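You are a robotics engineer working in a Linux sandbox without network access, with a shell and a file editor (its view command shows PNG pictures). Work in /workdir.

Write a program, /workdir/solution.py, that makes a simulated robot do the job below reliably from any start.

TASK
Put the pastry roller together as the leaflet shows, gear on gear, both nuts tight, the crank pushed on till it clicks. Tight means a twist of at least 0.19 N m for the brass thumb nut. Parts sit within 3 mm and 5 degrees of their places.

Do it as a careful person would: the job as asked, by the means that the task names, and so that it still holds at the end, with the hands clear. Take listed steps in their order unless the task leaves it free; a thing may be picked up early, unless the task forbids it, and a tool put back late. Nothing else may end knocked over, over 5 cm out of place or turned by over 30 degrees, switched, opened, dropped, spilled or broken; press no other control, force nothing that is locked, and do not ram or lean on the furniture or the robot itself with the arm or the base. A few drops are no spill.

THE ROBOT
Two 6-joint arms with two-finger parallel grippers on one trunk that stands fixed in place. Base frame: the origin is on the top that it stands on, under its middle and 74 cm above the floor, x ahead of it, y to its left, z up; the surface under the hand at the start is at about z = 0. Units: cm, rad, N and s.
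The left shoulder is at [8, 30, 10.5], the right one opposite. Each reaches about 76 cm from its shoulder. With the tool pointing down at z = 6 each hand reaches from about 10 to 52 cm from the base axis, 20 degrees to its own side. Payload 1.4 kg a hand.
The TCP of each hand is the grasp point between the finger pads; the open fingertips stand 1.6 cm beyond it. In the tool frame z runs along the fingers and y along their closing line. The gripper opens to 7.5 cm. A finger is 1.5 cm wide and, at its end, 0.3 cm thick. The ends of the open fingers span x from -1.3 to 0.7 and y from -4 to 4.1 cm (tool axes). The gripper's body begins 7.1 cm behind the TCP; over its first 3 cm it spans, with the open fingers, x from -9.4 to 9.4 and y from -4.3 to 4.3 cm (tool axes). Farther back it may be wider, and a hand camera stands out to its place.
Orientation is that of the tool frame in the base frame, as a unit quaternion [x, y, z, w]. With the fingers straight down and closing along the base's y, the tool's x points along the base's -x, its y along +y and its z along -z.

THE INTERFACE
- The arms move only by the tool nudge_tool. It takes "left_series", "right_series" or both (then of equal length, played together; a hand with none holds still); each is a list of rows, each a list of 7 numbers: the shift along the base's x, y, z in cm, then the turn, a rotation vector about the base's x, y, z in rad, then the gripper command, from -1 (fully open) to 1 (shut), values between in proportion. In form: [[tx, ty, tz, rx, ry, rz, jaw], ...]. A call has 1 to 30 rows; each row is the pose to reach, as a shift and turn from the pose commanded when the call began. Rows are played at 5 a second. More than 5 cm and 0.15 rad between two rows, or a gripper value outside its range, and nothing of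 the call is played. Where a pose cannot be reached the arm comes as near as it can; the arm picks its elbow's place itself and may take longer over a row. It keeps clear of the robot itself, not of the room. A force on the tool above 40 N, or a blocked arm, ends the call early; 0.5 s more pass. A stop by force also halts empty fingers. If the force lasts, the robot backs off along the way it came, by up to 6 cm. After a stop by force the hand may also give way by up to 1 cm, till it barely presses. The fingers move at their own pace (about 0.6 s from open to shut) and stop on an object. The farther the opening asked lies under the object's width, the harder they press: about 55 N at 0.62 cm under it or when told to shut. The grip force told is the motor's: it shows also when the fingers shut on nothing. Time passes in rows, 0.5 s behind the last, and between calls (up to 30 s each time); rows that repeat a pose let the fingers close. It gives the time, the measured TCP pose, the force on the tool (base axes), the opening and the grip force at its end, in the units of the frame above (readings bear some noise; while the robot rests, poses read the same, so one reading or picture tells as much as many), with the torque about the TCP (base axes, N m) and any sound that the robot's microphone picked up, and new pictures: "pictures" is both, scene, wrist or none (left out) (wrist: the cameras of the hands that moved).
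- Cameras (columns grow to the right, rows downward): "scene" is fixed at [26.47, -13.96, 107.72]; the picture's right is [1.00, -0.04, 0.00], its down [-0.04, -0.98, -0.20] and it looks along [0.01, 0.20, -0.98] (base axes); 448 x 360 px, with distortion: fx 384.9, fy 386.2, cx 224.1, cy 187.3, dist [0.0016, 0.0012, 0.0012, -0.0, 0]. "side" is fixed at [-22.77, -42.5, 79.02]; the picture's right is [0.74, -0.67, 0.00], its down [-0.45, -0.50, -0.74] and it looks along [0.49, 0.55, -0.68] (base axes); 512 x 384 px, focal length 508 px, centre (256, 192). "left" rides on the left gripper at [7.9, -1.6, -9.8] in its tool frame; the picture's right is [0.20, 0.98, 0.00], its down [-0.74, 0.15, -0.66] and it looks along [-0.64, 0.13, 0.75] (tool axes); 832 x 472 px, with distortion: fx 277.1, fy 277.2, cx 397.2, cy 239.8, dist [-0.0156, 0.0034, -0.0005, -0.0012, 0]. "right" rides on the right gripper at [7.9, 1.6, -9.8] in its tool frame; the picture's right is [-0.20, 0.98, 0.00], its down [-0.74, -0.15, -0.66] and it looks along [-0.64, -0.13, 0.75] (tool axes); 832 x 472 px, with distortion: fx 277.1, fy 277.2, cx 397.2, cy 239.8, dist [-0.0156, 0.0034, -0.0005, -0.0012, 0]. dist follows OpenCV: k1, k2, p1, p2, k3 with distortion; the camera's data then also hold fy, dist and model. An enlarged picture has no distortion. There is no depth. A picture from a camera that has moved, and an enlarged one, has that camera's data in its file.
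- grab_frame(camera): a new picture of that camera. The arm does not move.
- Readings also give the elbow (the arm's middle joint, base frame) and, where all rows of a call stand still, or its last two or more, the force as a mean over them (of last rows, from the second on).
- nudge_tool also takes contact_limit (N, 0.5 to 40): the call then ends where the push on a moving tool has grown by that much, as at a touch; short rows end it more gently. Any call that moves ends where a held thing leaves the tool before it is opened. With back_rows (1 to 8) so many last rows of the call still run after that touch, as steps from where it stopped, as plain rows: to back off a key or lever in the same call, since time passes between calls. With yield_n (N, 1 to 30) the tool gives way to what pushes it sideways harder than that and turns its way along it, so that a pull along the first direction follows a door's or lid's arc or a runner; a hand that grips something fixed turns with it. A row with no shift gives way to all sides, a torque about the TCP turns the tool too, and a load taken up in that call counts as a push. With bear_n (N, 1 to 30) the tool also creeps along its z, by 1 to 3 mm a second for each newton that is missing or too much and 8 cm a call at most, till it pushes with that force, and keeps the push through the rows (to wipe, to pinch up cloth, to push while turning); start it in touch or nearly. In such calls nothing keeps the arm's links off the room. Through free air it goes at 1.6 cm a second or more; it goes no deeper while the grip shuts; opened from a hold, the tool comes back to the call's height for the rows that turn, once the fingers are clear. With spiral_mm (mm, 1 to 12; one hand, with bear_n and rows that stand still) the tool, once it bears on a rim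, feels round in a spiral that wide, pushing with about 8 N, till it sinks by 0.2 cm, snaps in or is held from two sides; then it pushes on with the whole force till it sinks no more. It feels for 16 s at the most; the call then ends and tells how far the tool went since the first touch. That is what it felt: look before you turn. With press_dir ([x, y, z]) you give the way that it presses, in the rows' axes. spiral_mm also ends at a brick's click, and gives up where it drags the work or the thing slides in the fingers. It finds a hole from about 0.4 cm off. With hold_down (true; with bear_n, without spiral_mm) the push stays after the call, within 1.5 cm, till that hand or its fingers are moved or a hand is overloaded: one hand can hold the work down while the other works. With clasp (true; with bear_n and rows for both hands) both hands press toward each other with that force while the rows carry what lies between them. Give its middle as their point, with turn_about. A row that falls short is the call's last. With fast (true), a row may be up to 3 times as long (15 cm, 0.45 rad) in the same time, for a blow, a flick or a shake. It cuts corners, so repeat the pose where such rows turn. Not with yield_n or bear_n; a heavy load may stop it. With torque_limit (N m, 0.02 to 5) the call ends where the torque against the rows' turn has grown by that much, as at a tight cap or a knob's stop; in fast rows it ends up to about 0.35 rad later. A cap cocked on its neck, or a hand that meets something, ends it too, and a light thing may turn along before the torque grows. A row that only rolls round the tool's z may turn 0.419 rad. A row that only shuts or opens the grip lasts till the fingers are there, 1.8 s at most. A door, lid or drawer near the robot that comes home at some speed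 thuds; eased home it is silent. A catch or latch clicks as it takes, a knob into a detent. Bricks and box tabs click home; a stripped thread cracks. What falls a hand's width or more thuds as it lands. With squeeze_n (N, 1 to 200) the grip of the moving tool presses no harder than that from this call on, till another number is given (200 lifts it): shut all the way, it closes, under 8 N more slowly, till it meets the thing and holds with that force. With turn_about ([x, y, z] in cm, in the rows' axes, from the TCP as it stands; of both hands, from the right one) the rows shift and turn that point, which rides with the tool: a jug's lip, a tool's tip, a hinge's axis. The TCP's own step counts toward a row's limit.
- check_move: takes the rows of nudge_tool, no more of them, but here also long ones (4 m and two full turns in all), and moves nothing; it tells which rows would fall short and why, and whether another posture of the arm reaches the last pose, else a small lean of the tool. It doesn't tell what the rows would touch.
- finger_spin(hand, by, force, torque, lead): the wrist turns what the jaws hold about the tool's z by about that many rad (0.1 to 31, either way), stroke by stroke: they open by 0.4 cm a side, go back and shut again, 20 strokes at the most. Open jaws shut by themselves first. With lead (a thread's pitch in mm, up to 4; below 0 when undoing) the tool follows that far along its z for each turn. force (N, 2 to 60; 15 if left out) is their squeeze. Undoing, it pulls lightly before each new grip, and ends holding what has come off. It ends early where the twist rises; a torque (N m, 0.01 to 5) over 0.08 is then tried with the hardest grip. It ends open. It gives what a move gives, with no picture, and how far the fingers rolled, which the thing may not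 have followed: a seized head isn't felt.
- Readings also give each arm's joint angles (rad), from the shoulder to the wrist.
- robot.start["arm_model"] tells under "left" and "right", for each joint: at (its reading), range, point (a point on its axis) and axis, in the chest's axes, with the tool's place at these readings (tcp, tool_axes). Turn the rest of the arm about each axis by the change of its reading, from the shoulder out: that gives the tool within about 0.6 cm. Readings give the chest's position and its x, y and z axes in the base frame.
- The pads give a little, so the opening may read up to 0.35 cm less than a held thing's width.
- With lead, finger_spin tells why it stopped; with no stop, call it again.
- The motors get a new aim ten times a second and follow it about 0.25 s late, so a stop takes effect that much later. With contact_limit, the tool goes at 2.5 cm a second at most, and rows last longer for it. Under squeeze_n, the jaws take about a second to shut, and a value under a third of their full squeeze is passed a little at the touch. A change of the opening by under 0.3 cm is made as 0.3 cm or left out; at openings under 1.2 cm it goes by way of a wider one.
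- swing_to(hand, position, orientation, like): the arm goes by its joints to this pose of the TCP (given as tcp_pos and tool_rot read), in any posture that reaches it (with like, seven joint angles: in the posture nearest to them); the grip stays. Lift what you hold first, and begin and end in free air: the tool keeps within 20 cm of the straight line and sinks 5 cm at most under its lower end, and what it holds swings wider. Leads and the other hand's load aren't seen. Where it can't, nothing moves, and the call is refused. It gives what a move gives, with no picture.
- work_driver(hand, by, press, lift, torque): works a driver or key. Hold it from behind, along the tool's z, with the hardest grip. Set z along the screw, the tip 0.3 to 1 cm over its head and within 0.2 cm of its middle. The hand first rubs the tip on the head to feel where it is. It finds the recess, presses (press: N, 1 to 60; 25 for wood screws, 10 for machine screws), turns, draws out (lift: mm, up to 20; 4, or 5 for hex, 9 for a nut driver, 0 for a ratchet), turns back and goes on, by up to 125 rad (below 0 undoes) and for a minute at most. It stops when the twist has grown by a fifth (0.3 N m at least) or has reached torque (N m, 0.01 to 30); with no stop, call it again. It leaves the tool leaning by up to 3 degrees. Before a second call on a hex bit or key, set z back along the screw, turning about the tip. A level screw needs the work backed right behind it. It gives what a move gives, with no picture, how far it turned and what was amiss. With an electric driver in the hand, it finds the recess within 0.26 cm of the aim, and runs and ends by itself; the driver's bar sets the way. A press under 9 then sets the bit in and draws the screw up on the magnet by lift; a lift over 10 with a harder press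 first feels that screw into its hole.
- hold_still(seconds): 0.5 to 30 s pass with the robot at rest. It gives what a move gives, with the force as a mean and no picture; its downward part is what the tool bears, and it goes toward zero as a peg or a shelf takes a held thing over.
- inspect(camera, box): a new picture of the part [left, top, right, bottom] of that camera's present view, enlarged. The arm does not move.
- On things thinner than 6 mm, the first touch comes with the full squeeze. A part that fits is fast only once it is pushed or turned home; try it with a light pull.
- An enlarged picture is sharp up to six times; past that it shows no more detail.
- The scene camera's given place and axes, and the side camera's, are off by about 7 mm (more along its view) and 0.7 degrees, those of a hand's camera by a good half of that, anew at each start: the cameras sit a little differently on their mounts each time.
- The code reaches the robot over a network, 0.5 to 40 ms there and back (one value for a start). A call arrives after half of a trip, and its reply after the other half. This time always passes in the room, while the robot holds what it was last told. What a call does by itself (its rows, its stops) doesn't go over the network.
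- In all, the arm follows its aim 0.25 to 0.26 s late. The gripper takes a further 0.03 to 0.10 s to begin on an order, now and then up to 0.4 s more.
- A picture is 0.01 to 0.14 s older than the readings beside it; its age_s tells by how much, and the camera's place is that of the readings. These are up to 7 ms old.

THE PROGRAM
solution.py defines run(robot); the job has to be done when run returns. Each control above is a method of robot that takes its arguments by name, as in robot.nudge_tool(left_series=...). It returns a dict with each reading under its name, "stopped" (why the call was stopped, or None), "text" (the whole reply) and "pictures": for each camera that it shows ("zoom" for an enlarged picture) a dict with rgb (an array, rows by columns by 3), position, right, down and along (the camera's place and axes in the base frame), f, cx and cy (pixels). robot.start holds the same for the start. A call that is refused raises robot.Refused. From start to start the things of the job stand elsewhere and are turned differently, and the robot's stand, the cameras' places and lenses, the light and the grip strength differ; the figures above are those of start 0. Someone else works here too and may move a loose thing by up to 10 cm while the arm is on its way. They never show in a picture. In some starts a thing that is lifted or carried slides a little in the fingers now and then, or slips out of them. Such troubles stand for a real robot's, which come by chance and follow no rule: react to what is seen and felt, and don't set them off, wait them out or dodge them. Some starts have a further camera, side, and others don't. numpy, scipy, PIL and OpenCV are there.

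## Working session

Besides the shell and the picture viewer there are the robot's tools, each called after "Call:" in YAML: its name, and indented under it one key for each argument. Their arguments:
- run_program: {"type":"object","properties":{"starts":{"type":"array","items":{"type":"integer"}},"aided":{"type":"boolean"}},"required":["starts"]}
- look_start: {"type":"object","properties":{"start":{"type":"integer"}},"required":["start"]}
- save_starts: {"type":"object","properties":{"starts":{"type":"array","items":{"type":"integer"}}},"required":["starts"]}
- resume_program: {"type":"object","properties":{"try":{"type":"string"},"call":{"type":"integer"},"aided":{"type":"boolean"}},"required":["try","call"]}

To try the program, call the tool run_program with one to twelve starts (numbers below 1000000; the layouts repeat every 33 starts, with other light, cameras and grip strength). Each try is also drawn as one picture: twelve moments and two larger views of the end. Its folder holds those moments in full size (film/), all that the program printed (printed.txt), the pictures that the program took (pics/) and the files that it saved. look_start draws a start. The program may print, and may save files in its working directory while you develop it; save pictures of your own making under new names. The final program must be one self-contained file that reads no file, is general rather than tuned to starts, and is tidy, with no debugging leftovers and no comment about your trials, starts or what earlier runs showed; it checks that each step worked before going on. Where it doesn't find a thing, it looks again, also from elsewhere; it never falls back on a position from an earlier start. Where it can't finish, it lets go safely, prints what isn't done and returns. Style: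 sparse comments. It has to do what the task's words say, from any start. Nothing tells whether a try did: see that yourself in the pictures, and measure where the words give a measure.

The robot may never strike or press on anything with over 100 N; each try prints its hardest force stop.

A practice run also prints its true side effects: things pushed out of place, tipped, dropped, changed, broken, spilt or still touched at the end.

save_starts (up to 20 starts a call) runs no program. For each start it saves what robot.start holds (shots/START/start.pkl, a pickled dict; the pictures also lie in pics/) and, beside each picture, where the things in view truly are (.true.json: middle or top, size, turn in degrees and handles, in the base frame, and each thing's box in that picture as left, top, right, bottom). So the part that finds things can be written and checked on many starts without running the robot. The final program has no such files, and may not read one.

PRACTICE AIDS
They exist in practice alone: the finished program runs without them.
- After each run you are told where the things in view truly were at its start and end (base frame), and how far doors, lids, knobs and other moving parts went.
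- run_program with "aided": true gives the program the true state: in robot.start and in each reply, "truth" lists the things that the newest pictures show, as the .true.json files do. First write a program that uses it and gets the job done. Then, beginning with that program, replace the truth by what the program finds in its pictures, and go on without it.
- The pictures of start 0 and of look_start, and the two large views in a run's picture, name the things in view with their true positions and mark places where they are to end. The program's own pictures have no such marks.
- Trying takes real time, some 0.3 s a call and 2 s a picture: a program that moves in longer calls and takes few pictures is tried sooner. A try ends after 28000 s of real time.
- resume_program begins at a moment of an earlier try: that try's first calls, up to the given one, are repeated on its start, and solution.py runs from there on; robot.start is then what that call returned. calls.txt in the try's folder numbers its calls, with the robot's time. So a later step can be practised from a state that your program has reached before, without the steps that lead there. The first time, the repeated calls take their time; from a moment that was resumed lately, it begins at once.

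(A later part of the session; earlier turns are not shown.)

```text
truly, at the start (base frame, cm): dough roller frame middle [28.5, -19.0, 7.8], turned -36.0 degrees; brass bearing middle [23.7, 13.6, 1.3], turned -94.0 degrees; brass bearing middle [30.5, 13.2, 1.3], turned -94.0 degrees; spacer block middle [23.3, 7.2, 2.3], turned -94.0 degrees; spacer block middle [30.1, 6.8, 2.3], turned -94.0 degrees; pressure block middle [22.9, 0.8, 1.1], turned -94.0 degrees; pressure block middle [29.7, 0.4, 1.1], turned -94.0 degrees; long-axle roller middle [31.1, -51.1, 2.3], turned -177.0 degrees; short-axle roller middle [24.0, -50.3, 2.3], turned -176.0 degrees; feed table middle [45.2, -45.9, 4.0], turned 177.0 degrees; cheek cap middle [41.2, 12.7, 1.0], turned -94.0 degrees; cheek cap middle [40.9, 6.9, 1.0], turned -94.0 degrees; crank middle [41.3, -57.9, 1.5], turned 4.0 degrees; brass thumb nut middle [36.9, 0.4, 1.2], turned -94.0 degrees; brass thumb nut middle [43.4, -0.1, 1.2], turned -94.0 degrees; roller leaflet middle [60.0, -20.0, 13.3], turned -90.0 degrees
truly, at the end (base frame, cm): dough roller frame middle [28.5, -19.0, 7.8], turned -36.0 degrees; brass bearing middle [23.7, 13.6, 1.3], turned -94.0 degrees; brass bearing middle [30.5, 13.2, 1.3], turned -94.0 degrees; spacer block middle [23.3, 7.2, 2.3], turned -94.0 degrees; spacer block middle [30.1, 6.8, 2.3], turned -94.0 degrees; pressure block middle [22.9, 0.8, 1.1], turned -94.0 degrees; pressure block middle [29.7, 0.4, 1.1], turned -94.0 degrees; long-axle roller middle [31.1, -51.1, 2.3], turned -177.0 degrees; short-axle roller middle [24.0, -50.3, 2.3], turned -176.0 degrees; feed table middle [45.2, -45.9, 4.0], turned 177.0 degrees; cheek cap middle [41.2, 12.7, 1.0], turned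 -94.0 degrees; cheek cap middle [40.9, 6.9, 1.0], turned -94.0 degrees; crank middle [41.3, -57.9, 1.5], turned 4.0 degrees; brass thumb nut middle [36.9, 0.4, 1.2], turned -94.0 degrees; brass thumb nut middle [43.4, -0.1, 1.2], turned -94.0 degrees; yellow t-shirt middle [21.2, -80.0, 2.2], its own corners (two of the hem, then the upper outer ends) [[16.1, -82.3, 0.3], [21.6, -79.4, 0.2], [24.4, -86.2, 0.1], [16.8, -68.5, 0.2]], the middle of its top edge [25.7, -76.5, 0.2], 22% lying open
.43] 1.0258414848956598 0.45748116522624116
[63 213s 250] found pressure block [28.22  0.36  0.65] 0.9322741245349511 0.6827713264835505
[63 213s 251] found pressure block [21.36  0.81  0.72] 0.9244145853925556 0.6859003815058861
[63 213s 256] found spacer [21.78  7.3   1.95] 0.9105244687924625 0.6521743855534909
[63 213s 261] found spacer [28.62  6.85  1.89] 0.8644576499163272 0.5962882587200399
[63 213s 264] found bearing [22.18 13.76  0.91] 0.7243946343557541 0.6761457878782904
[63 213s 267] found bearing [29.01 13.32  0.84] 0.662764682768526 0.5656929123511221
[68 242s 303] found short roller [ 29.79 -49.9    2.17] 0.8498884217793713 0.39253466570237455
[68 242s 304] found short roller [ 22.98 -50.4    2.04] 0.8248973851155865 0.3203935183892724
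[68 242s 306] found crank [ 40.16 -57.93   1.53] 0.8611524460924692 0.5622598070475031
[68 242s 307] found feed table [ 44.17 -45.82   3.9 ] 0.8063621999392304 0.39117070361981227
[68 242s 307] saved 





























































































































































































































































































































































































































































































































































































































































































































































































































































































































































































































































































































































































































































































































































































































































































































































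[68 242s 307] cpu 42.130915297 [7, 7]

start 29: the program ran to its end; ended at 264 s after 75 calls; force stops 0; side effects: none; picture: runs/028_start29/film.png
truly, at the start (base frame, cm): dough roller frame middle [29.0, -18.7, 7.8], turned -40.0 degrees; brass bearing middle [24.0, 13.4, 1.3], turned -90.0 degrees; brass bearing middle [30.8, 13.4, 1.3], turned -90.0 degrees; spacer block middle [24.0, 7.0, 2.3], turned -90.0 degrees; spacer block middle [30.8, 7.0, 2.3], turned -90.0 degrees; pressure block middle [24.0, 0.6, 1.1], turned -90.0 degrees; pressure block middle [30.8, 0.6, 1.1], turned -90.0 degrees; long-axle roller middle [29.8, -49.4, 2.3], turned 168.0 degrees; short-axle roller middle [23.2, -46.8, 2.3], turned 169.0 degrees; feed table middle [40.9, -43.4, 4.2], turned 12.0 degrees; cheek cap middle [41.5, 13.6, 1.0], turned -90.0 degrees; cheek cap middle [41.5, 7.8, 1.0], turned -90.0 degrees; crank middle [37.7, -58.7, 1.5], turned -12.0 degrees; brass thumb nut middle [38.0, 1.0, 1.2], turned -90.0 degrees; brass thumb nut middle [44.5, 1.0, 1.2], turned -90.0 degrees; roller leaflet middle [60.0, -20.0, 13.3], turned -90.0 degrees
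truly, at the end (base frame, cm): dough roller frame middle [29.0, -18.7, 7.8], turned -40.0 degrees; brass bearing middle [24.0, 13.4, 1.3], turned -90.0 degrees; brass bearing middle [30.8, 13.4, 1.3], turned -90.0 degrees; spacer block middle [24.0, 7.0, 2.3], turned -90.0 degrees; spacer block middle [30.8, 7.0, 2.3], turned -90.0 degrees; pressure block middle [24.0, 0.6, 1.1], turned -90.0 degrees; pressure block middle [30.8, 0.6, 1.1], turned -90.0 degrees; long-axle roller middle [29.8, -49.4, 2.3], turned 168.0 degrees; short-axle roller middle [23.2, -46.8, 2.3], turned 169.0 degrees; feed table middle [40.9, -43.4, 4.2], turned 12.0 degrees; cheek cap middle [41.5, 13.6, 1.0], turned -90.0 degrees; cheek cap middle [41.5, 7.8, 1.0], turned -90.0 degrees; crank middle [37.7, -58.7, 1.5], turned -12.0 degrees; brass thumb nut middle [38.0, 1.0, 1.2], turned -90.0 degrees; brass thumb nut middle [44.5, 1.0, 1.2], turned -90.0 degrees; yellow t-shirt middle [21.2, -80.0, 2.2], its own corners (two of the hem, then the upper outer ends) [[16.1, -82.3, 0.3], [21.6, -79.4, 0.2], [24.4, -86.2, 0.1], [16.8, -68.5, 0.2]], the middle of its top edge [25.7, -76.5, 0.2], 22% lying open
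1] 1.0095779392928386 0.47959207722649494
[68 226s 269] found pressure block [23.91  1.21  1.48] 0.9324599308496534 0.5216742300670754
[68 226s 274] found pressure block [30.69  1.46  1.42] 0.9180505751937958 0.46385035996721846
[68 226s 280] found spacer [23.72  7.62  2.52] 0.9127771772274066 0.5808410838017382
[68 226s 286] found spacer [30.49  7.82  2.5 ] 0.904893865368377 0.5440023520021844
[68 226s 289] found bearing [23.52 13.99  1.5 ] 0.7397043821576209 0.5970208517195217
[68 226s 291] found bearing [30.28 14.15  1.41] 0.6981685492972178 0.5433173521588065
[75 264s 323] found short roller [ 24.95 -46.23   2.14] 0.8347382395213357 0.24151799351649847
[75 264s 324] found short roller [ 31.66 -47.4    2.22] 0.8135170415103303 0.35586101395666603
[75 264s 326] found crank [ 39.75 -57.67   1.45] 0.7928686682172534 0.5646409898097489
[75 264s 327] found feed table [ 42.46 -42.2    4.12] 0.9045638504541359 0.43317142245414236
[75 264s 327] saved 































































































































































































































































































































































































































































































































































































































































































































































































































































































































































































































































































































































































































































































































































































































































































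





























































[75 264s 327] cpu 45.140989929 [7, 7]
```

```bash
cd /workdir && wc -l src/*.py && cat build.sh && cat src/1_geometry.py src/2_model.py
```

```text
  160 src/1_geometry.py
  145 src/2_model.py
  189 src/3_shapes.py
  287 src/4_vision.py
  252 src/5_arm.py
  233 src/6_cell.py
  119 src/7_frame.py
  292 src/8_parts.py
  136 src/9_fasten.py
 1813 total
#!/bin/sh
cd /workdir
if [ "$1" = final ]; then cat src/*.py > solution.py; else cat src/*.py tmp/dev_base.py ${1:-tmp/dev_run.py} > solution.py; fi
python -m py_compile solution.py
"""Assembles the pastry roller. Units: cm, rad, N. Poses are 4x4 matrices."""
import functools
import heapq
import itertools

import cv2
import numpy as np
from scipy.optimize import least_squares
from scipy.spatial import ConvexHull
from scipy.spatial.transform import Rotation

X, Y, Z = AXES = np.eye(3)
DEG = np.pi / 180


class Failed(Exception):
    """A step did not work."""


# ---------------------------------------------------------------- geometry

def rot(vector):
    vector = np.array(vector, float)
    return Rotation.from_rotvec(vector.reshape(-1, 3)).as_matrix().reshape(vector.shape + (3,))


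def rotvec(R):
    return Rotation.from_matrix(R).as_rotvec()


def pose(R=AXES, p=(0, 0, 0)):
    R, p = np.asarray(R), np.asarray(p)
    T = np.zeros(np.broadcast_shapes(R.shape[:-2], p.shape[:-1]) + (4, 4))
    T[..., :3, :3], T[..., :3, 3], T[..., 3, 3] = R, p, 1
    return T


def shift(*p):
    return pose(AXES, p[0] if len(p) == 1 else p)


def turn(axis, angle):
    return pose(rot(np.multiply.outer(angle, axis)))


def flat(x, y, yaw, z=0.0):
    return pose(rot(np.multiply.outer(yaw, Z)), np.stack(np.broadcast_arrays(x, y, z), -1))


def inv(T):
    return np.linalg.inv(T)


def apply(T, points):
    return points @ np.swapaxes(T[..., :3, :3], -1, -2) + T[..., None, :3, 3]


def twist(T):
    return np.concatenate([T[..., :3, 3], rotvec(T[..., :3, :3])], -1)


def untwist(d):
    return pose(rot(d[..., 3:]), d[..., :3])


def heading(T):
    return np.arctan2(T[..., 1, 0], T[..., 0, 0])


def wrap(angle):
    return (angle + np.pi) % (2 * np.pi) - np.pi


def norm(v):
    return np.linalg.norm(v, axis=-1)


def unit(v):
    return v / (norm(v)[..., None] + 1e-12)


def between(A, B, share):
    """Poses on the straight way from A to B."""
    share = np.asarray(share, float)[..., None]
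    R = rot(share * rotvec(B[:3, :3] @ A[:3, :3].T)) @ A[:3, :3]
    return pose(R, A[:3, 3] + share * (B[:3, 3] - A[:3, 3]))


def shortest_way(nodes, free):
    """The shortest way from node 0 to node 1 by up to two others whose legs are all free."""
    free = functools.cache(free)
    ways = [(0, *via, 1) for n in range(3) for via in itertools.permutations(range(2, len(nodes)), n)]
    ways.sort(key=lambda way: sum(norm(nodes[i] - nodes[j]) + 0.05 for i, j in zip(way, way[1:])))
    for way in ways:
        if free(*way[:2]) and free(*way[-2:]) and free(*way[len(way) // 2 - 1:][:2]):
            return np.array([nodes[i] for i in way])
    raise Failed('there is no free way')


# -------------------------------------------------------------- kinematics

JOINT_AXES = np.array([Z, Y, Y, Y, Z, X])
LINKS = np.array([[0, 0, 0], [2, 0, 10.5], [0, 0, 26.4], [24.5, 0, 6], [7.4, 0, 0], [0, 0, 0]])
FLANGE = pose(np.array([-Z, Y, X]).T, (16.63, 0, -4.4))
LOW = np.array([-2.5, -1.536, -1.536, -1.536, -1.536, -2.059])
HIGH = np.array([2.5, 2.059, 1.483, 1.536, 1.536, 2.059])
STIFFNESS = np.array([8000, 8000, 8000, 1000, 1000, 1000.0])
FRICTION_LAG = np.array([4, 7, 9, 7, 7.5, 8]) * 1e-3
FLEX = np.array([0, 0.8, 1, 5, 14, 7]) * 1e-5
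ERROR_SIZES = np.r_[[0.05] * 6, 0.15, 0.15, 0.3, 0.015, 0.015, 0.001, [0.4] * 3, [0.008] * 3]


def chain(stand, q):
    """The poses of the six joints and of the tool."""
    T, poses = stand, []
    for i in range(6):
        T = T @ pose(rot(q[..., i, None] * JOINT_AXES[i]), LINKS[i])
        poses.append(T)
    return np.stack(poses + [T @ FLANGE], -3)


def forward(stand, q):
    return chain(stand, q)[..., 6, :, :]


def inverse(stand, T):
    """Joint angles for a tool pose; out of reach gives angles beyond the limits."""
    F = inv(stand) @ T @ inv(FLANGE)
    w = F[..., :3, 3]
    yaw = np.arctan2(w[..., 1], w[..., 0])
    M = rot(-yaw[..., None] * Z) @ F[..., :3, :3]
    pitch = np.arctan2(-M[..., 2, 0], M[..., 0, 0])
    pitch = wrap(pitch - 1) + 1
    r = norm(w[..., :2]) - LINKS[1, 0] - LINKS[4, 0] * np.cos(pitch)
    z = w[..., 2] - LINKS[1, 2] + LINKS[4, 0] * np.sin(pitch)
    upper, fore = norm(LINKS[2]), norm(LINKS[3])
    bend = np.arccos(np.clip((r * r + z * z - upper ** 2 - fore ** 2) / (2 * upper * fore), -1, 1))
    shoulder = np.arctan2(r, z) - np.arctan2(fore * np.sin(bend), upper + fore * np.cos(bend))
    elbow = np.where(bend > 0, bend - np.arctan2(LINKS[3, 0], LINKS[3, 2]), -3)
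    return np.stack([yaw, shoulder, elbow, pitch - shoulder - elbow, np.arcsin(np.clip(M[..., 1, 0], -1, 1)),
                     np.arctan2(-M[..., 1, 2], M[..., 1, 1])], -1)


def jacobian(links, point):
    axes = np.einsum('...jab,jb->...ja', links[..., :6, :3, :3], JOINT_AXES)
    arms = point[..., None, :] - links[..., :6, :3, 3]
    return np.swapaxes(np.concatenate([np.cross(axes, arms), axes], -1), -1, -2)


def gravity_torque(links):
    torque = 0
    for link, point, weight in ((1, LINKS[2], 12), (2, LINKS[3], 10), (6, (-3.5, 0, -11), 10)):
        centre = apply(links[..., link, :, :], np.array([point]))[..., 0, :]
        torque = torque - weight * jacobian(links, centre)[..., 2, :] * (np.arange(6) <= link)
    return torque


def leeway(q):
    """How far the joints are from their nearest limit."""
    return np.minimum(q - LOW, HIGH - q).min(-1)


# ------------------------------------------------------------------ shapes

DIRECTIONS = unit(np.array([p for p in itertools.product(np.linspace(-1, 1, 6), repeat=3) if np.abs(p).max() == 1]))


class Model:
    """A union of convex solids with sampled edges and surface, for seeing and for keeping clear."""

    def __init__(self, spacing, colour=None, halo=0.05, contour=False):
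        self.spacing, self.colour, self.halo, self.contour = spacing, colour, halo, contour
        self.solids, self.corners, self.edges, self.skin, self.colours = [], [], [], [], []

    def _line(self, a, b, n1, n2, radius=0.0):
        n = int(norm(b - a) / self.spacing + 1.37)
        points = a + (np.arange(n)[:, None] + 0.5) / n * (b - a)
        self.edges.append(np.hstack([points, np.tile(np.r_[unit(b - a), n1, n2, radius], (n, 1))]))

    def _solid(self, corners, colour):
        hull = ConvexHull(corners)
        planes = hull.equations[np.unique(hull.equations.round(4) + 0.0, axis=0, return_index=True)[1]]
        self.solids.append(planes)
        self.corners.append(corners)
        triangles = corners[hull.simplices]
        area = norm(np.cross(triangles[:, 1] - triangles[:, 0], triangles[:, 2] - triangles[:, 0])) / 2
        random = np.random.default_rng(len(self.solids))
        picks = random.choice(len(area), int(area.sum() / (2.5 * self.spacing) ** 2) + 4, p=area / area.sum())
        points = np.einsum('nk,nkd->nd', random.dirichlet(np.ones(3), len(picks)), triangles[picks])
        self.skin.append(np.hstack([points, hull.equations[picks, :3]]))
        self.colours += [colour or self.colour or ''] * len(picks)
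        return planes

    def convex(self, corners, colour=None):
        corners = np.array(corners, float)
        planes = self._solid(corners, colour)
        on = np.abs(corners @ planes[:, :3].T + planes[:, 3]) < 1e-5
        for i, j in itertools.combinations(range(len(planes)), 2):
            ends = corners[on[:, i] & on[:, j]]
            if len(ends) > 1 and planes[i, :3] @ planes[j, :3] < 0.97:
                self._line(ends[0], ends[-1], planes[i, :3], planes[j, :3])
        return self

    def box(self, xs, ys, zs, colour=None):
        return self.convex(list(itertools.product(xs, ys, zs)), colour)

    def ring(self, centre, normal, radius, hole=True):
        n = int(2 * np.pi * radius / self.spacing + 10.37)
        out = spokes(normal, n)
        normal = np.tile(normal, (n, 1))
        self.edges.append(np.c_[centre + radius * out, np.cross(normal, out), normal,
                                normal if hole else out, np.zeros(n)])
        return self

    def rod(self, a, b, radius, colour=None):
        a, b = np.array(a, float), np.array(b, float)
        axis = unit(b - a)
        self._solid(np.vstack([end + radius * spokes(axis, 16) for end in (a, b)]), colour)
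        for end, side in ((a, -1), (b, 1)):
            self.ring(end, side * axis, radius, hole=False)
            self._line(a, b, 0 * axis, 0 * axis, side * radius)
        return self

    def done(self, bevel=0.0):
        self.planes, self.bevel = np.vstack(self.solids), bevel
        self.firsts = np.cumsum([0] + [len(s) for s in self.solids[:-1]])
        edges, skin = np.vstack(self.edges), np.vstack(self.skin)
        point, n1, n2 = edges[:, :3], edges[:, 6:9], edges[:, 9:12]
        keep = np.ones(len(edges), bool)
        for a, b in ((n1, n2), (n2, n1)):
            beyond = unit(b - a * np.sum(a * b, 1, keepdims=True))
            keep &= self.distance(point + 0.03 * beyond - 0.002 * a) > 0
            keep &= self.distance(point + 0.03 * a) > 0
        sharp = np.sum(n1 * n2, 1) < 0.999
        edges[sharp, :3] -= bevel * (n1 + n2)[sharp]
        self.edges = edges[keep | ~sharp | (edges[:, 12] != 0)]
        outside = self.distance(skin[:, :3] + 0.02 * skin[:, 3:]) > 0
        self.skin, self.colours = skin[outside], np.array(self.colours)[outside]
        points = np.vstack([self.edges[self.edges[:, 12] == 0, :3], self.skin[:, :3]])
        self.low, self.high = points.min(0), points.max(0)
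        self.centre, self.radius = (self.low + self.high) / 2, norm(self.high - self.low) / 2
        self.points = points[np.unique(np.round(points / max(0.5, self.spacing)), axis=0, return_index=True)[1]]
        return self

    def exposed(self):
        """From each of the DIRECTIONS, which edge points and which skin points the model itself leaves in sight."""
        eyes = self.centre + (10 + 2 * self.radius) * DIRECTIONS
        return (np.array([~self.hides(eye, outline(self.edges, eye)[0], -0.03 - self.bevel) for eye in eyes]),
                np.array([~self.hides(eye, self.skin[:, :3], -0.03) for eye in eyes]))

    def distance(self, points):
        heights = points @ self.planes[:, :3].T + self.planes[:, 3]
        return np.maximum.reduceat(heights, self.firsts, -1).min(-1)

    def hides(self, eye, points, grow):
        """Whether the line of sight to each point passes through the model."""
        start = self.planes[:, :3] @ eye + self.planes[:, 3] - grow
        rate = (points - eye) @ self.planes[:, :3].T + 1e-9
        crossing = -start / rate
        enter = np.maximum.reduceat(np.where(rate < 0, crossing, 0), self.firsts, -1)
        leave = np.minimum.reduceat(np.where(rate > 0, crossing, 1), self.firsts, -1)
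        return (np.maximum(enter, 0) < np.minimum(leave, 1)).any(-1)


def spokes(axis, n):
    first = unit(np.cross(axis, AXES[np.argmin(np.abs(axis))]))
    return rot(np.outer(np.arange(n) * 2 * np.pi / n, axis)) @ first


def outline(edges, eyes, contour=False):
    """Edge points as seen from each eye, and whether they face it."""
    point, tangent, radius = edges[:, :3], edges[:, 3:6], edges[:, 12:]
    view = eyes[..., None, :] - point
    across = view - tangent * np.sum(view * tangent, -1, keepdims=True)
    away = norm(across)[..., None] + 1e-6
    lean = np.clip(radius / away, -1, 1)
    point = point + radius / away * (lean * across + np.sqrt(1 - lean ** 2) * np.cross(tangent, across))
    one, other = np.sum(view * edges[:, 6:9], -1) > 0, np.sum(view * edges[:, 9:12], -1) > 0
    return point, (one ^ other if contour else one | other) | (radius[:, 0] != 0)


def depth_into(model, points, most):
    """For each set of points, the least distance to a model, up to most."""
    near = np.all((points > model.low - most) & (points < model.high + most), -1)
    distances = np.full(near.shape, float(most))
    if near.any():
        distances[near] = np.minimum(model.distance(points[near]), most)
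    return distances.min(-1)


def clearance(movers, obstacles, most=2.0, floor=True):
    """For each pose of the movers (model, poses), the gap to the obstacles (model, pose) and the table."""
    gaps = np.full(len(movers[0][1]), float(most))
    for model, poses in movers:
        centres = apply(poses, model.centre[None])[:, 0]
        if floor:
            gaps = np.minimum(gaps, (model.points @ poses[:, 2, :3].T + poses[:, 2, 3]).min(0))
        for other, T in obstacles:
            near = (other.distance(apply(inv(T), centres)) < model.radius + most) & (gaps > -0.3)
            if near.any():
                M = inv(T) @ poses[near]
                gaps[near] = np.minimum.reduce([gaps[near], depth_into(other, apply(M, model.points), most),
                                                depth_into(model, apply(inv(M), other.points), most)])
    return gaps
```

```bash
cd /workdir && cat src/3_shapes.py
```

```text
# The frame's own axes: x toward the crank, y away from the feed table.
CHEEK, SLOT, POST_TOP, STUD_TOP, STUD = 8.5, 2.0, 12.9, 15.35, 4.5
FEET, TRAY_FLOOR = 0.3, 0.4


def frame_model():
    m = Model(0.3, 'green').box((-10.5, 10.5), (-7, 7), (0, 1.2))
    for side in (-1, 1):
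        x = side * CHEEK
        m.box((x - 0.8, x + 0.8), (-1.4, 5.4), (1, 5.9))
        m.rod((x, -0.5, 12.5), (x, -0.5, 14.2), 0.29, 'steel').rod((x, STUD, 12.5), (x, STUD, 15.3), 0.28, 'steel')
        for k in (-1, 1):
            m.box((x - 0.8, x + 0.8), (SLOT + 1.3 * k, SLOT + 3.4 * k), (5.8, POST_TOP))
            m.box((5 * side + 0.26 * k, 5 * side + 0.63 * k), (-6.37, -1.63), (1, 2.23))
            m.box((5 * side - 0.63, 5 * side + 0.63), (2 * k - 4, 2.37 * k - 4), (1, 2.23))
    return m


def block_model(colour, height, notch):
    m = Model(0.12, colour)
    for xs, y in (((-1.35, -0.86), 1.7), ((-0.87, 0.87), 1.26), ((0.86, 1.35), 1.7)):
        m.box(xs, (-y, y), (0, height - notch))
        for k in (-1, 1) if notch else ():
            m.box(xs, (0.56 * k, y * k), (height - notch - 0.01, height))
    return m.done(0.02)


def roller_model(end):
    m = Model(0.25, 'steel').rod((-6.85, 0, 0), (6.85, 0, 0), 1.8).rod((-7.05, 0, 0), (7.05, 0, 0), 1.6)
    return m.rod((-11.02, 0, 0), (end, 0, 0), 0.49).rod((-11, 0, 0), (-10.2, 0, 0), 1.85, 'black').done()


def crank_model():
    m = Model(0.12, 'green').rod((0, 0, 0), (2.35, 0, 0), 1.1).box((1.77, 2.27), (0, 4.95), (-0.62, 0.62))
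    m.rod((2.82, 4.41, 0), (6.63, 4.41, 0), 1.1, 'wood').rod((2.43, 4.41, 0), (7.04, 4.41, 0), 0.7, 'wood')
    return m.ring(0 * X, -X, 0.68).done()


def tray_model(length, width):
    m = Model(0.8, 'steel').box((-length, length), (-width, width), (0, TRAY_FLOOR))
    for k in (-1, 1):
        m.box((k * length, k * (length - 0.6)), (-width, width), (0.1, 1.2))
        m.box((-length, length), (k * width, k * (width - 0.6)), (0.1, 1.2))
    return m.done()


@functools.cache
def fingers_model(opening):
    """Both fingers in the tool's frame."""
    m = Model(0.3, 'black', halo=0.12, contour=True)
    cuts = ((1.6, (-0.73, 0.5), (0, 0.27)), (-1.09, (-3.05, 0.5), (0.065, 0.76)),
            (-4, (-4.9, 0.52), (0.135, 1.95)), (-7.1, (-9.4, 0.6), (0.2, 3.1)))
    for side in (-1, 1):
        faces = [[(x, side * (opening / 2 + y), z) for x in xs for y in ys] for z, xs, ys in cuts]
        for near, far in zip(faces, faces[1:]):
            m.convex(near + far)
    m.done()
    m.edges = m.edges[m.edges[:, 2] > -3.8]
    return m


def camera_model(mount):
    m = Model(0.8).rod((-3, 0, -12), mount[:3, 3] - 1.2 * mount[:3, 2], 0.6)
    return m.convex(apply(mount, np.array(list(itertools.product((-1.4, 1.4), (-1.4, 1.4), (-2.7, 0)))))).done()


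PALM = Model(0.8, halo=0.4).box((-9.4, 1), (-4.3, 4.3), (-8.8, -7.1)).box((-9.2, -6), (-2, 2), (-11.2, -8))
PALM.rod((-4.4, 0, -8), (-4.4, 0, -20), 3.3).box((-9.4, 1), (-4.3, 4.3), (-7.2, -6.25)).done()
FRAME = frame_model().done(0.04)
FRAME_AND_AXLE = frame_model().rod((9.9, SLOT, 7.07), (12.3, SLOT, 7.07), 0.49, 'steel').done(0.04)
BEARING = block_model('brass', 1.8, 1.12)
SPACER = block_model('black', 3.8, 1.1)
PRESSURE = block_model('red', 1.44, 0)
CAP = Model(0.12, 'green').box((-0.9, 0.9), (-3.5, 3.5), (0, 1.1))
CAP.ring(2.5 * Y + 1.1 * Z, Z, 0.37).ring(-2.5 * Y + 1.1 * Z, Z, 0.37).done(0.01)
NUT = Model(0.1, 'brass').rod((0, 0, 0.5), (0, 0, 1.6), 1.235).rod((0, 0, 0), (0, 0, 0.6), 0.7)
NUT.ring(1.6 * Z, Z, 0.33).done()
LONG_ROLLER, SHORT_ROLLER = roller_model(12.4), roller_model(10.0)
AXLE_END = Model(0.1).rod((10.4, 0, 0), (12.4, 0, 0), 0.49).done()
FEED_TABLE = Model(0.2).box((-6, 6), (-2.1, 2.1), (6.5, 7.5), 'steel')
FEED_TABLE.box((-5.2, -4.8), (-1.93, 1.93), (0, 6.6)).box((4.8, 5.2), (-1.93, 1.93), (0, 6.6)).done(0.01)
CRANK = crank_model()
ARM_LINKS = {0: Model(1.5).rod((0, 0, 0), (0, 0, 14), 5).done(),
             1: Model(1.5).rod((0, 0, 0), (0, 0, 29), 4.2).done(),
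             2: Model(1.5).rod((1, 0, 6), (26.5, 0, 6), 3.8).rod((0, 0, -2), (3, 0, 8), 5).done(),
             3: Model(1.2).rod((7.4, 0, -3.4), (7.4, 0, 6.5), 3.3).rod((0, 0, 0), (7.4, 0, 3), 3.6).done()}
TRUNK = Model(1.5).rod((0.5, 0, 0), (0.5, 0, 6), 4.8).rod((0.5, 0, 6), (-20, 0, 60), 2.5)
TRUNK.box((2.3, 9.7), (20, 40), (0, 2)).box((2.3, 9.7), (-40, -20), (0, 2)).done()
FAR_SIDE = Model(3).convex([(x, y, z) for x, z in ((50, 0), (70, 0), (68, 28)) for y in (-70, 70)]).done()
UNSEEN = Model(3).box((17, 70), (-70, 70), (0, 16)).box((47, 70), (-70, 70), (0, 26)).done()


def turns(axis, degrees):
    return turn(axis, np.array(degrees) * DEG)


def grips(yaws, spot, leans=range(-30, 31, 10)):
    """Tool poses from above. spot: where the fingertips pinch, toward the camera and up."""
    return np.array([turn(Z, yaw * DEG) @ shift(-spot[0], 0, spot[1]) @ turn(Y, np.pi + lean * DEG) @ shift(0, 0, -1)
                     for yaw in yaws for lean in leans])


class Kind:
    """A sort of thing. anchor: a point of a telling colour; rests: how it can lie; period: of its turn about z."""

    def __init__(self, name, model, colour, anchor, step, period, rests, least=0.5):
        self.name, self.model, self.colour, self.anchor, self.step = name, model, colour, anchor, step
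        self.period, self.rests, self.least = period, rests, least

    def handled(self, width, grips, twins, weight=0.3):
        """width: between the fingers; twins: turns that leave it as good in its seat."""
        self.width, self.grips, self.twins, self.weight = width, grips, twins, weight
        return self

    def apart(self, A, B):
        """About how far the surface moves from one pose to the other, symmetry aside."""
        M = inv(A) @ B
        swing = abs((heading(M) + self.period / 2) % self.period - self.period / 2) if self.period else 0
        return norm(apply(M, self.model.centre[None])[0] - self.model.centre) + self.model.radius * (
            swing + norm(M[:3, 2] - Z))


class Thing:
    def __init__(self, kind, T, score=0.0):
        self.kind, self.model, self.pose, self.score = kind, kind.model, T, score
        self.seat, self.lost = None, False

    @property
    def centre(self):
        return apply(self.pose, self.model.centre[None])[0]

    @property
    def points(self):
        return apply(self.pose, self.model.points)

    def covers(self, spots, margin=0.3):
        """Whether spots lie within its footprint."""
        sides = ConvexHull(self.points[:, :2]).equations
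        return (spots[..., :2] @ sides[:, :2].T + sides[:, 2]).max(-1) < margin


ON_TABLE, UPRIGHT, ROLLED = [shift(0, 0, 0)], [shift(0, 0, TRAY_FLOOR)], [shift(0, 0, 2.25)]
HALF_TURNS, ROLLS = turns(Z, (0, 180)), turns(X, range(-30, 31, 10))
ROLLER_GRIPS = np.vstack([grips((0, 180), (ahead, -0.4), range(-20, 21, 10)) for ahead in (0, 2.8)])
KINDS = {kind.name: kind for kind in (
    Kind('frame', FRAME, 'green', (0, 0, 1.2), 1.2, 2 * np.pi, [shift(0, 0, FEET)]),
    Kind('narrow tray', tray_model(15, 11), 'steel', (0, 0, 0.4), 1.5, np.pi, ON_TABLE),
    Kind('wide tray', tray_model(15, 14), 'steel', (0, 0, 0.4), 1.5, np.pi, ON_TABLE),
    Kind('feed table', FEED_TABLE, 'steel', (0, 0, 7.5), 0.8, np.pi, UPRIGHT, 0.6).handled(
        4.2, np.vstack([grips((0, 180), (ahead, 6.3)) for ahead in (0, 2.5)]), HALF_TURNS, 1),
    Kind('bearing', BEARING, 'brass', (0, 0.9, 1.8), 0.4, np.pi, UPRIGHT, 0.45).handled(
        2.7, grips((90, 270), (0.75, 1.1)), HALF_TURNS),
    Kind('long roller', LONG_ROLLER, 'black', (-10.6, 0, 0.8), 0.5, 2 * np.pi, ROLLED, 0.6).handled(
        3.6, ROLLER_GRIPS, ROLLS, 3),
    Kind('spacer', SPACER, 'black', (0, 0, 2.9), 0.4, np.pi, UPRIGHT).handled(
        2.7, grips((90, 270), (0.3, 2.3)), HALF_TURNS),
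    Kind('short roller', SHORT_ROLLER, 'black', (-10.6, 0, 0.8), 0.5, 2 * np.pi, ROLLED, 0.6).handled(
        3.6, ROLLER_GRIPS, ROLLS, 3),
    Kind('pressure block', PRESSURE, 'red', (0, 0, 1.4), 0.4, np.pi, UPRIGHT).handled(
        2.7, grips((90, 270), (0.2, 1.25)), HALF_TURNS),
    Kind('cap', CAP, 'green', (0, 0, 1.1), 0.4, np.pi, UPRIGHT, 0.65).handled(
        1.8, grips((90, 270), (0.2, 0.95)), HALF_TURNS),
    Kind('nut', NUT, 'brass', (0.7, 0, 1.6), 0.3, 0, UPRIGHT, 0.75).handled(
        2.56, grips(range(0, 360, 30), (0.1, 0.9), [-14]), turns(Z, range(0, 360, 15))),
    Kind('crank', CRANK, 'green', (1.2, 0, 0.5), 0.4, 2 * np.pi,
         [shift(0, 0, 1.5), shift(0, 0, 1.5) @ turn(X, np.pi)]).handled(
        2.2, np.vstack(shift(4.7, 4.4, 0) @ turns(X, (0, 180))[:, None] @ grips((0, 180), (0, 0))),
        turns(X, range(0, 360, 15))))}


class Seat:
    """A part's place in the frame's axes. It enters depth cm out, and the fingers fit in as far as release cm out."""

    def __init__(self, name, place, depth, release=0.0, out=Z, landmark=FRAME):
        self.kind, self.pose, self.depth, self.release = KINDS[name], shift(place), depth, release
        self.out, self.landmark, self.wait = out, landmark, 3.4 if self.kind.width == 2.7 else 1.5


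def pair(name, y, z, entry, release=0.0):
    return [Seat(name, (side * CHEEK, y, z), entry - z, release) for side in (-1, 1)]


SEATS = [Seat('feed table', (0, -4, 1.2), 1.03), *pair('bearing', SLOT, 5.9, POST_TOP, 1.1),
         Seat('long roller', (0, SLOT, 7.07), POST_TOP + 0.5 - 7.07), *pair('spacer', SLOT, 7.7, POST_TOP),
         Seat('short roller', (0, SLOT, 10.9), POST_TOP + 0.5 - 10.9), *pair('pressure block', SLOT, 11.5, POST_TOP, 0.8),
         *pair('cap', SLOT, 12.94, STUD_TOP), *pair('nut', STUD, 14.04, STUD_TOP, 0.55),
         Seat('crank', (10.7, SLOT, 7.07), 1.6, out=X, landmark=FRAME_AND_AXLE)]
```

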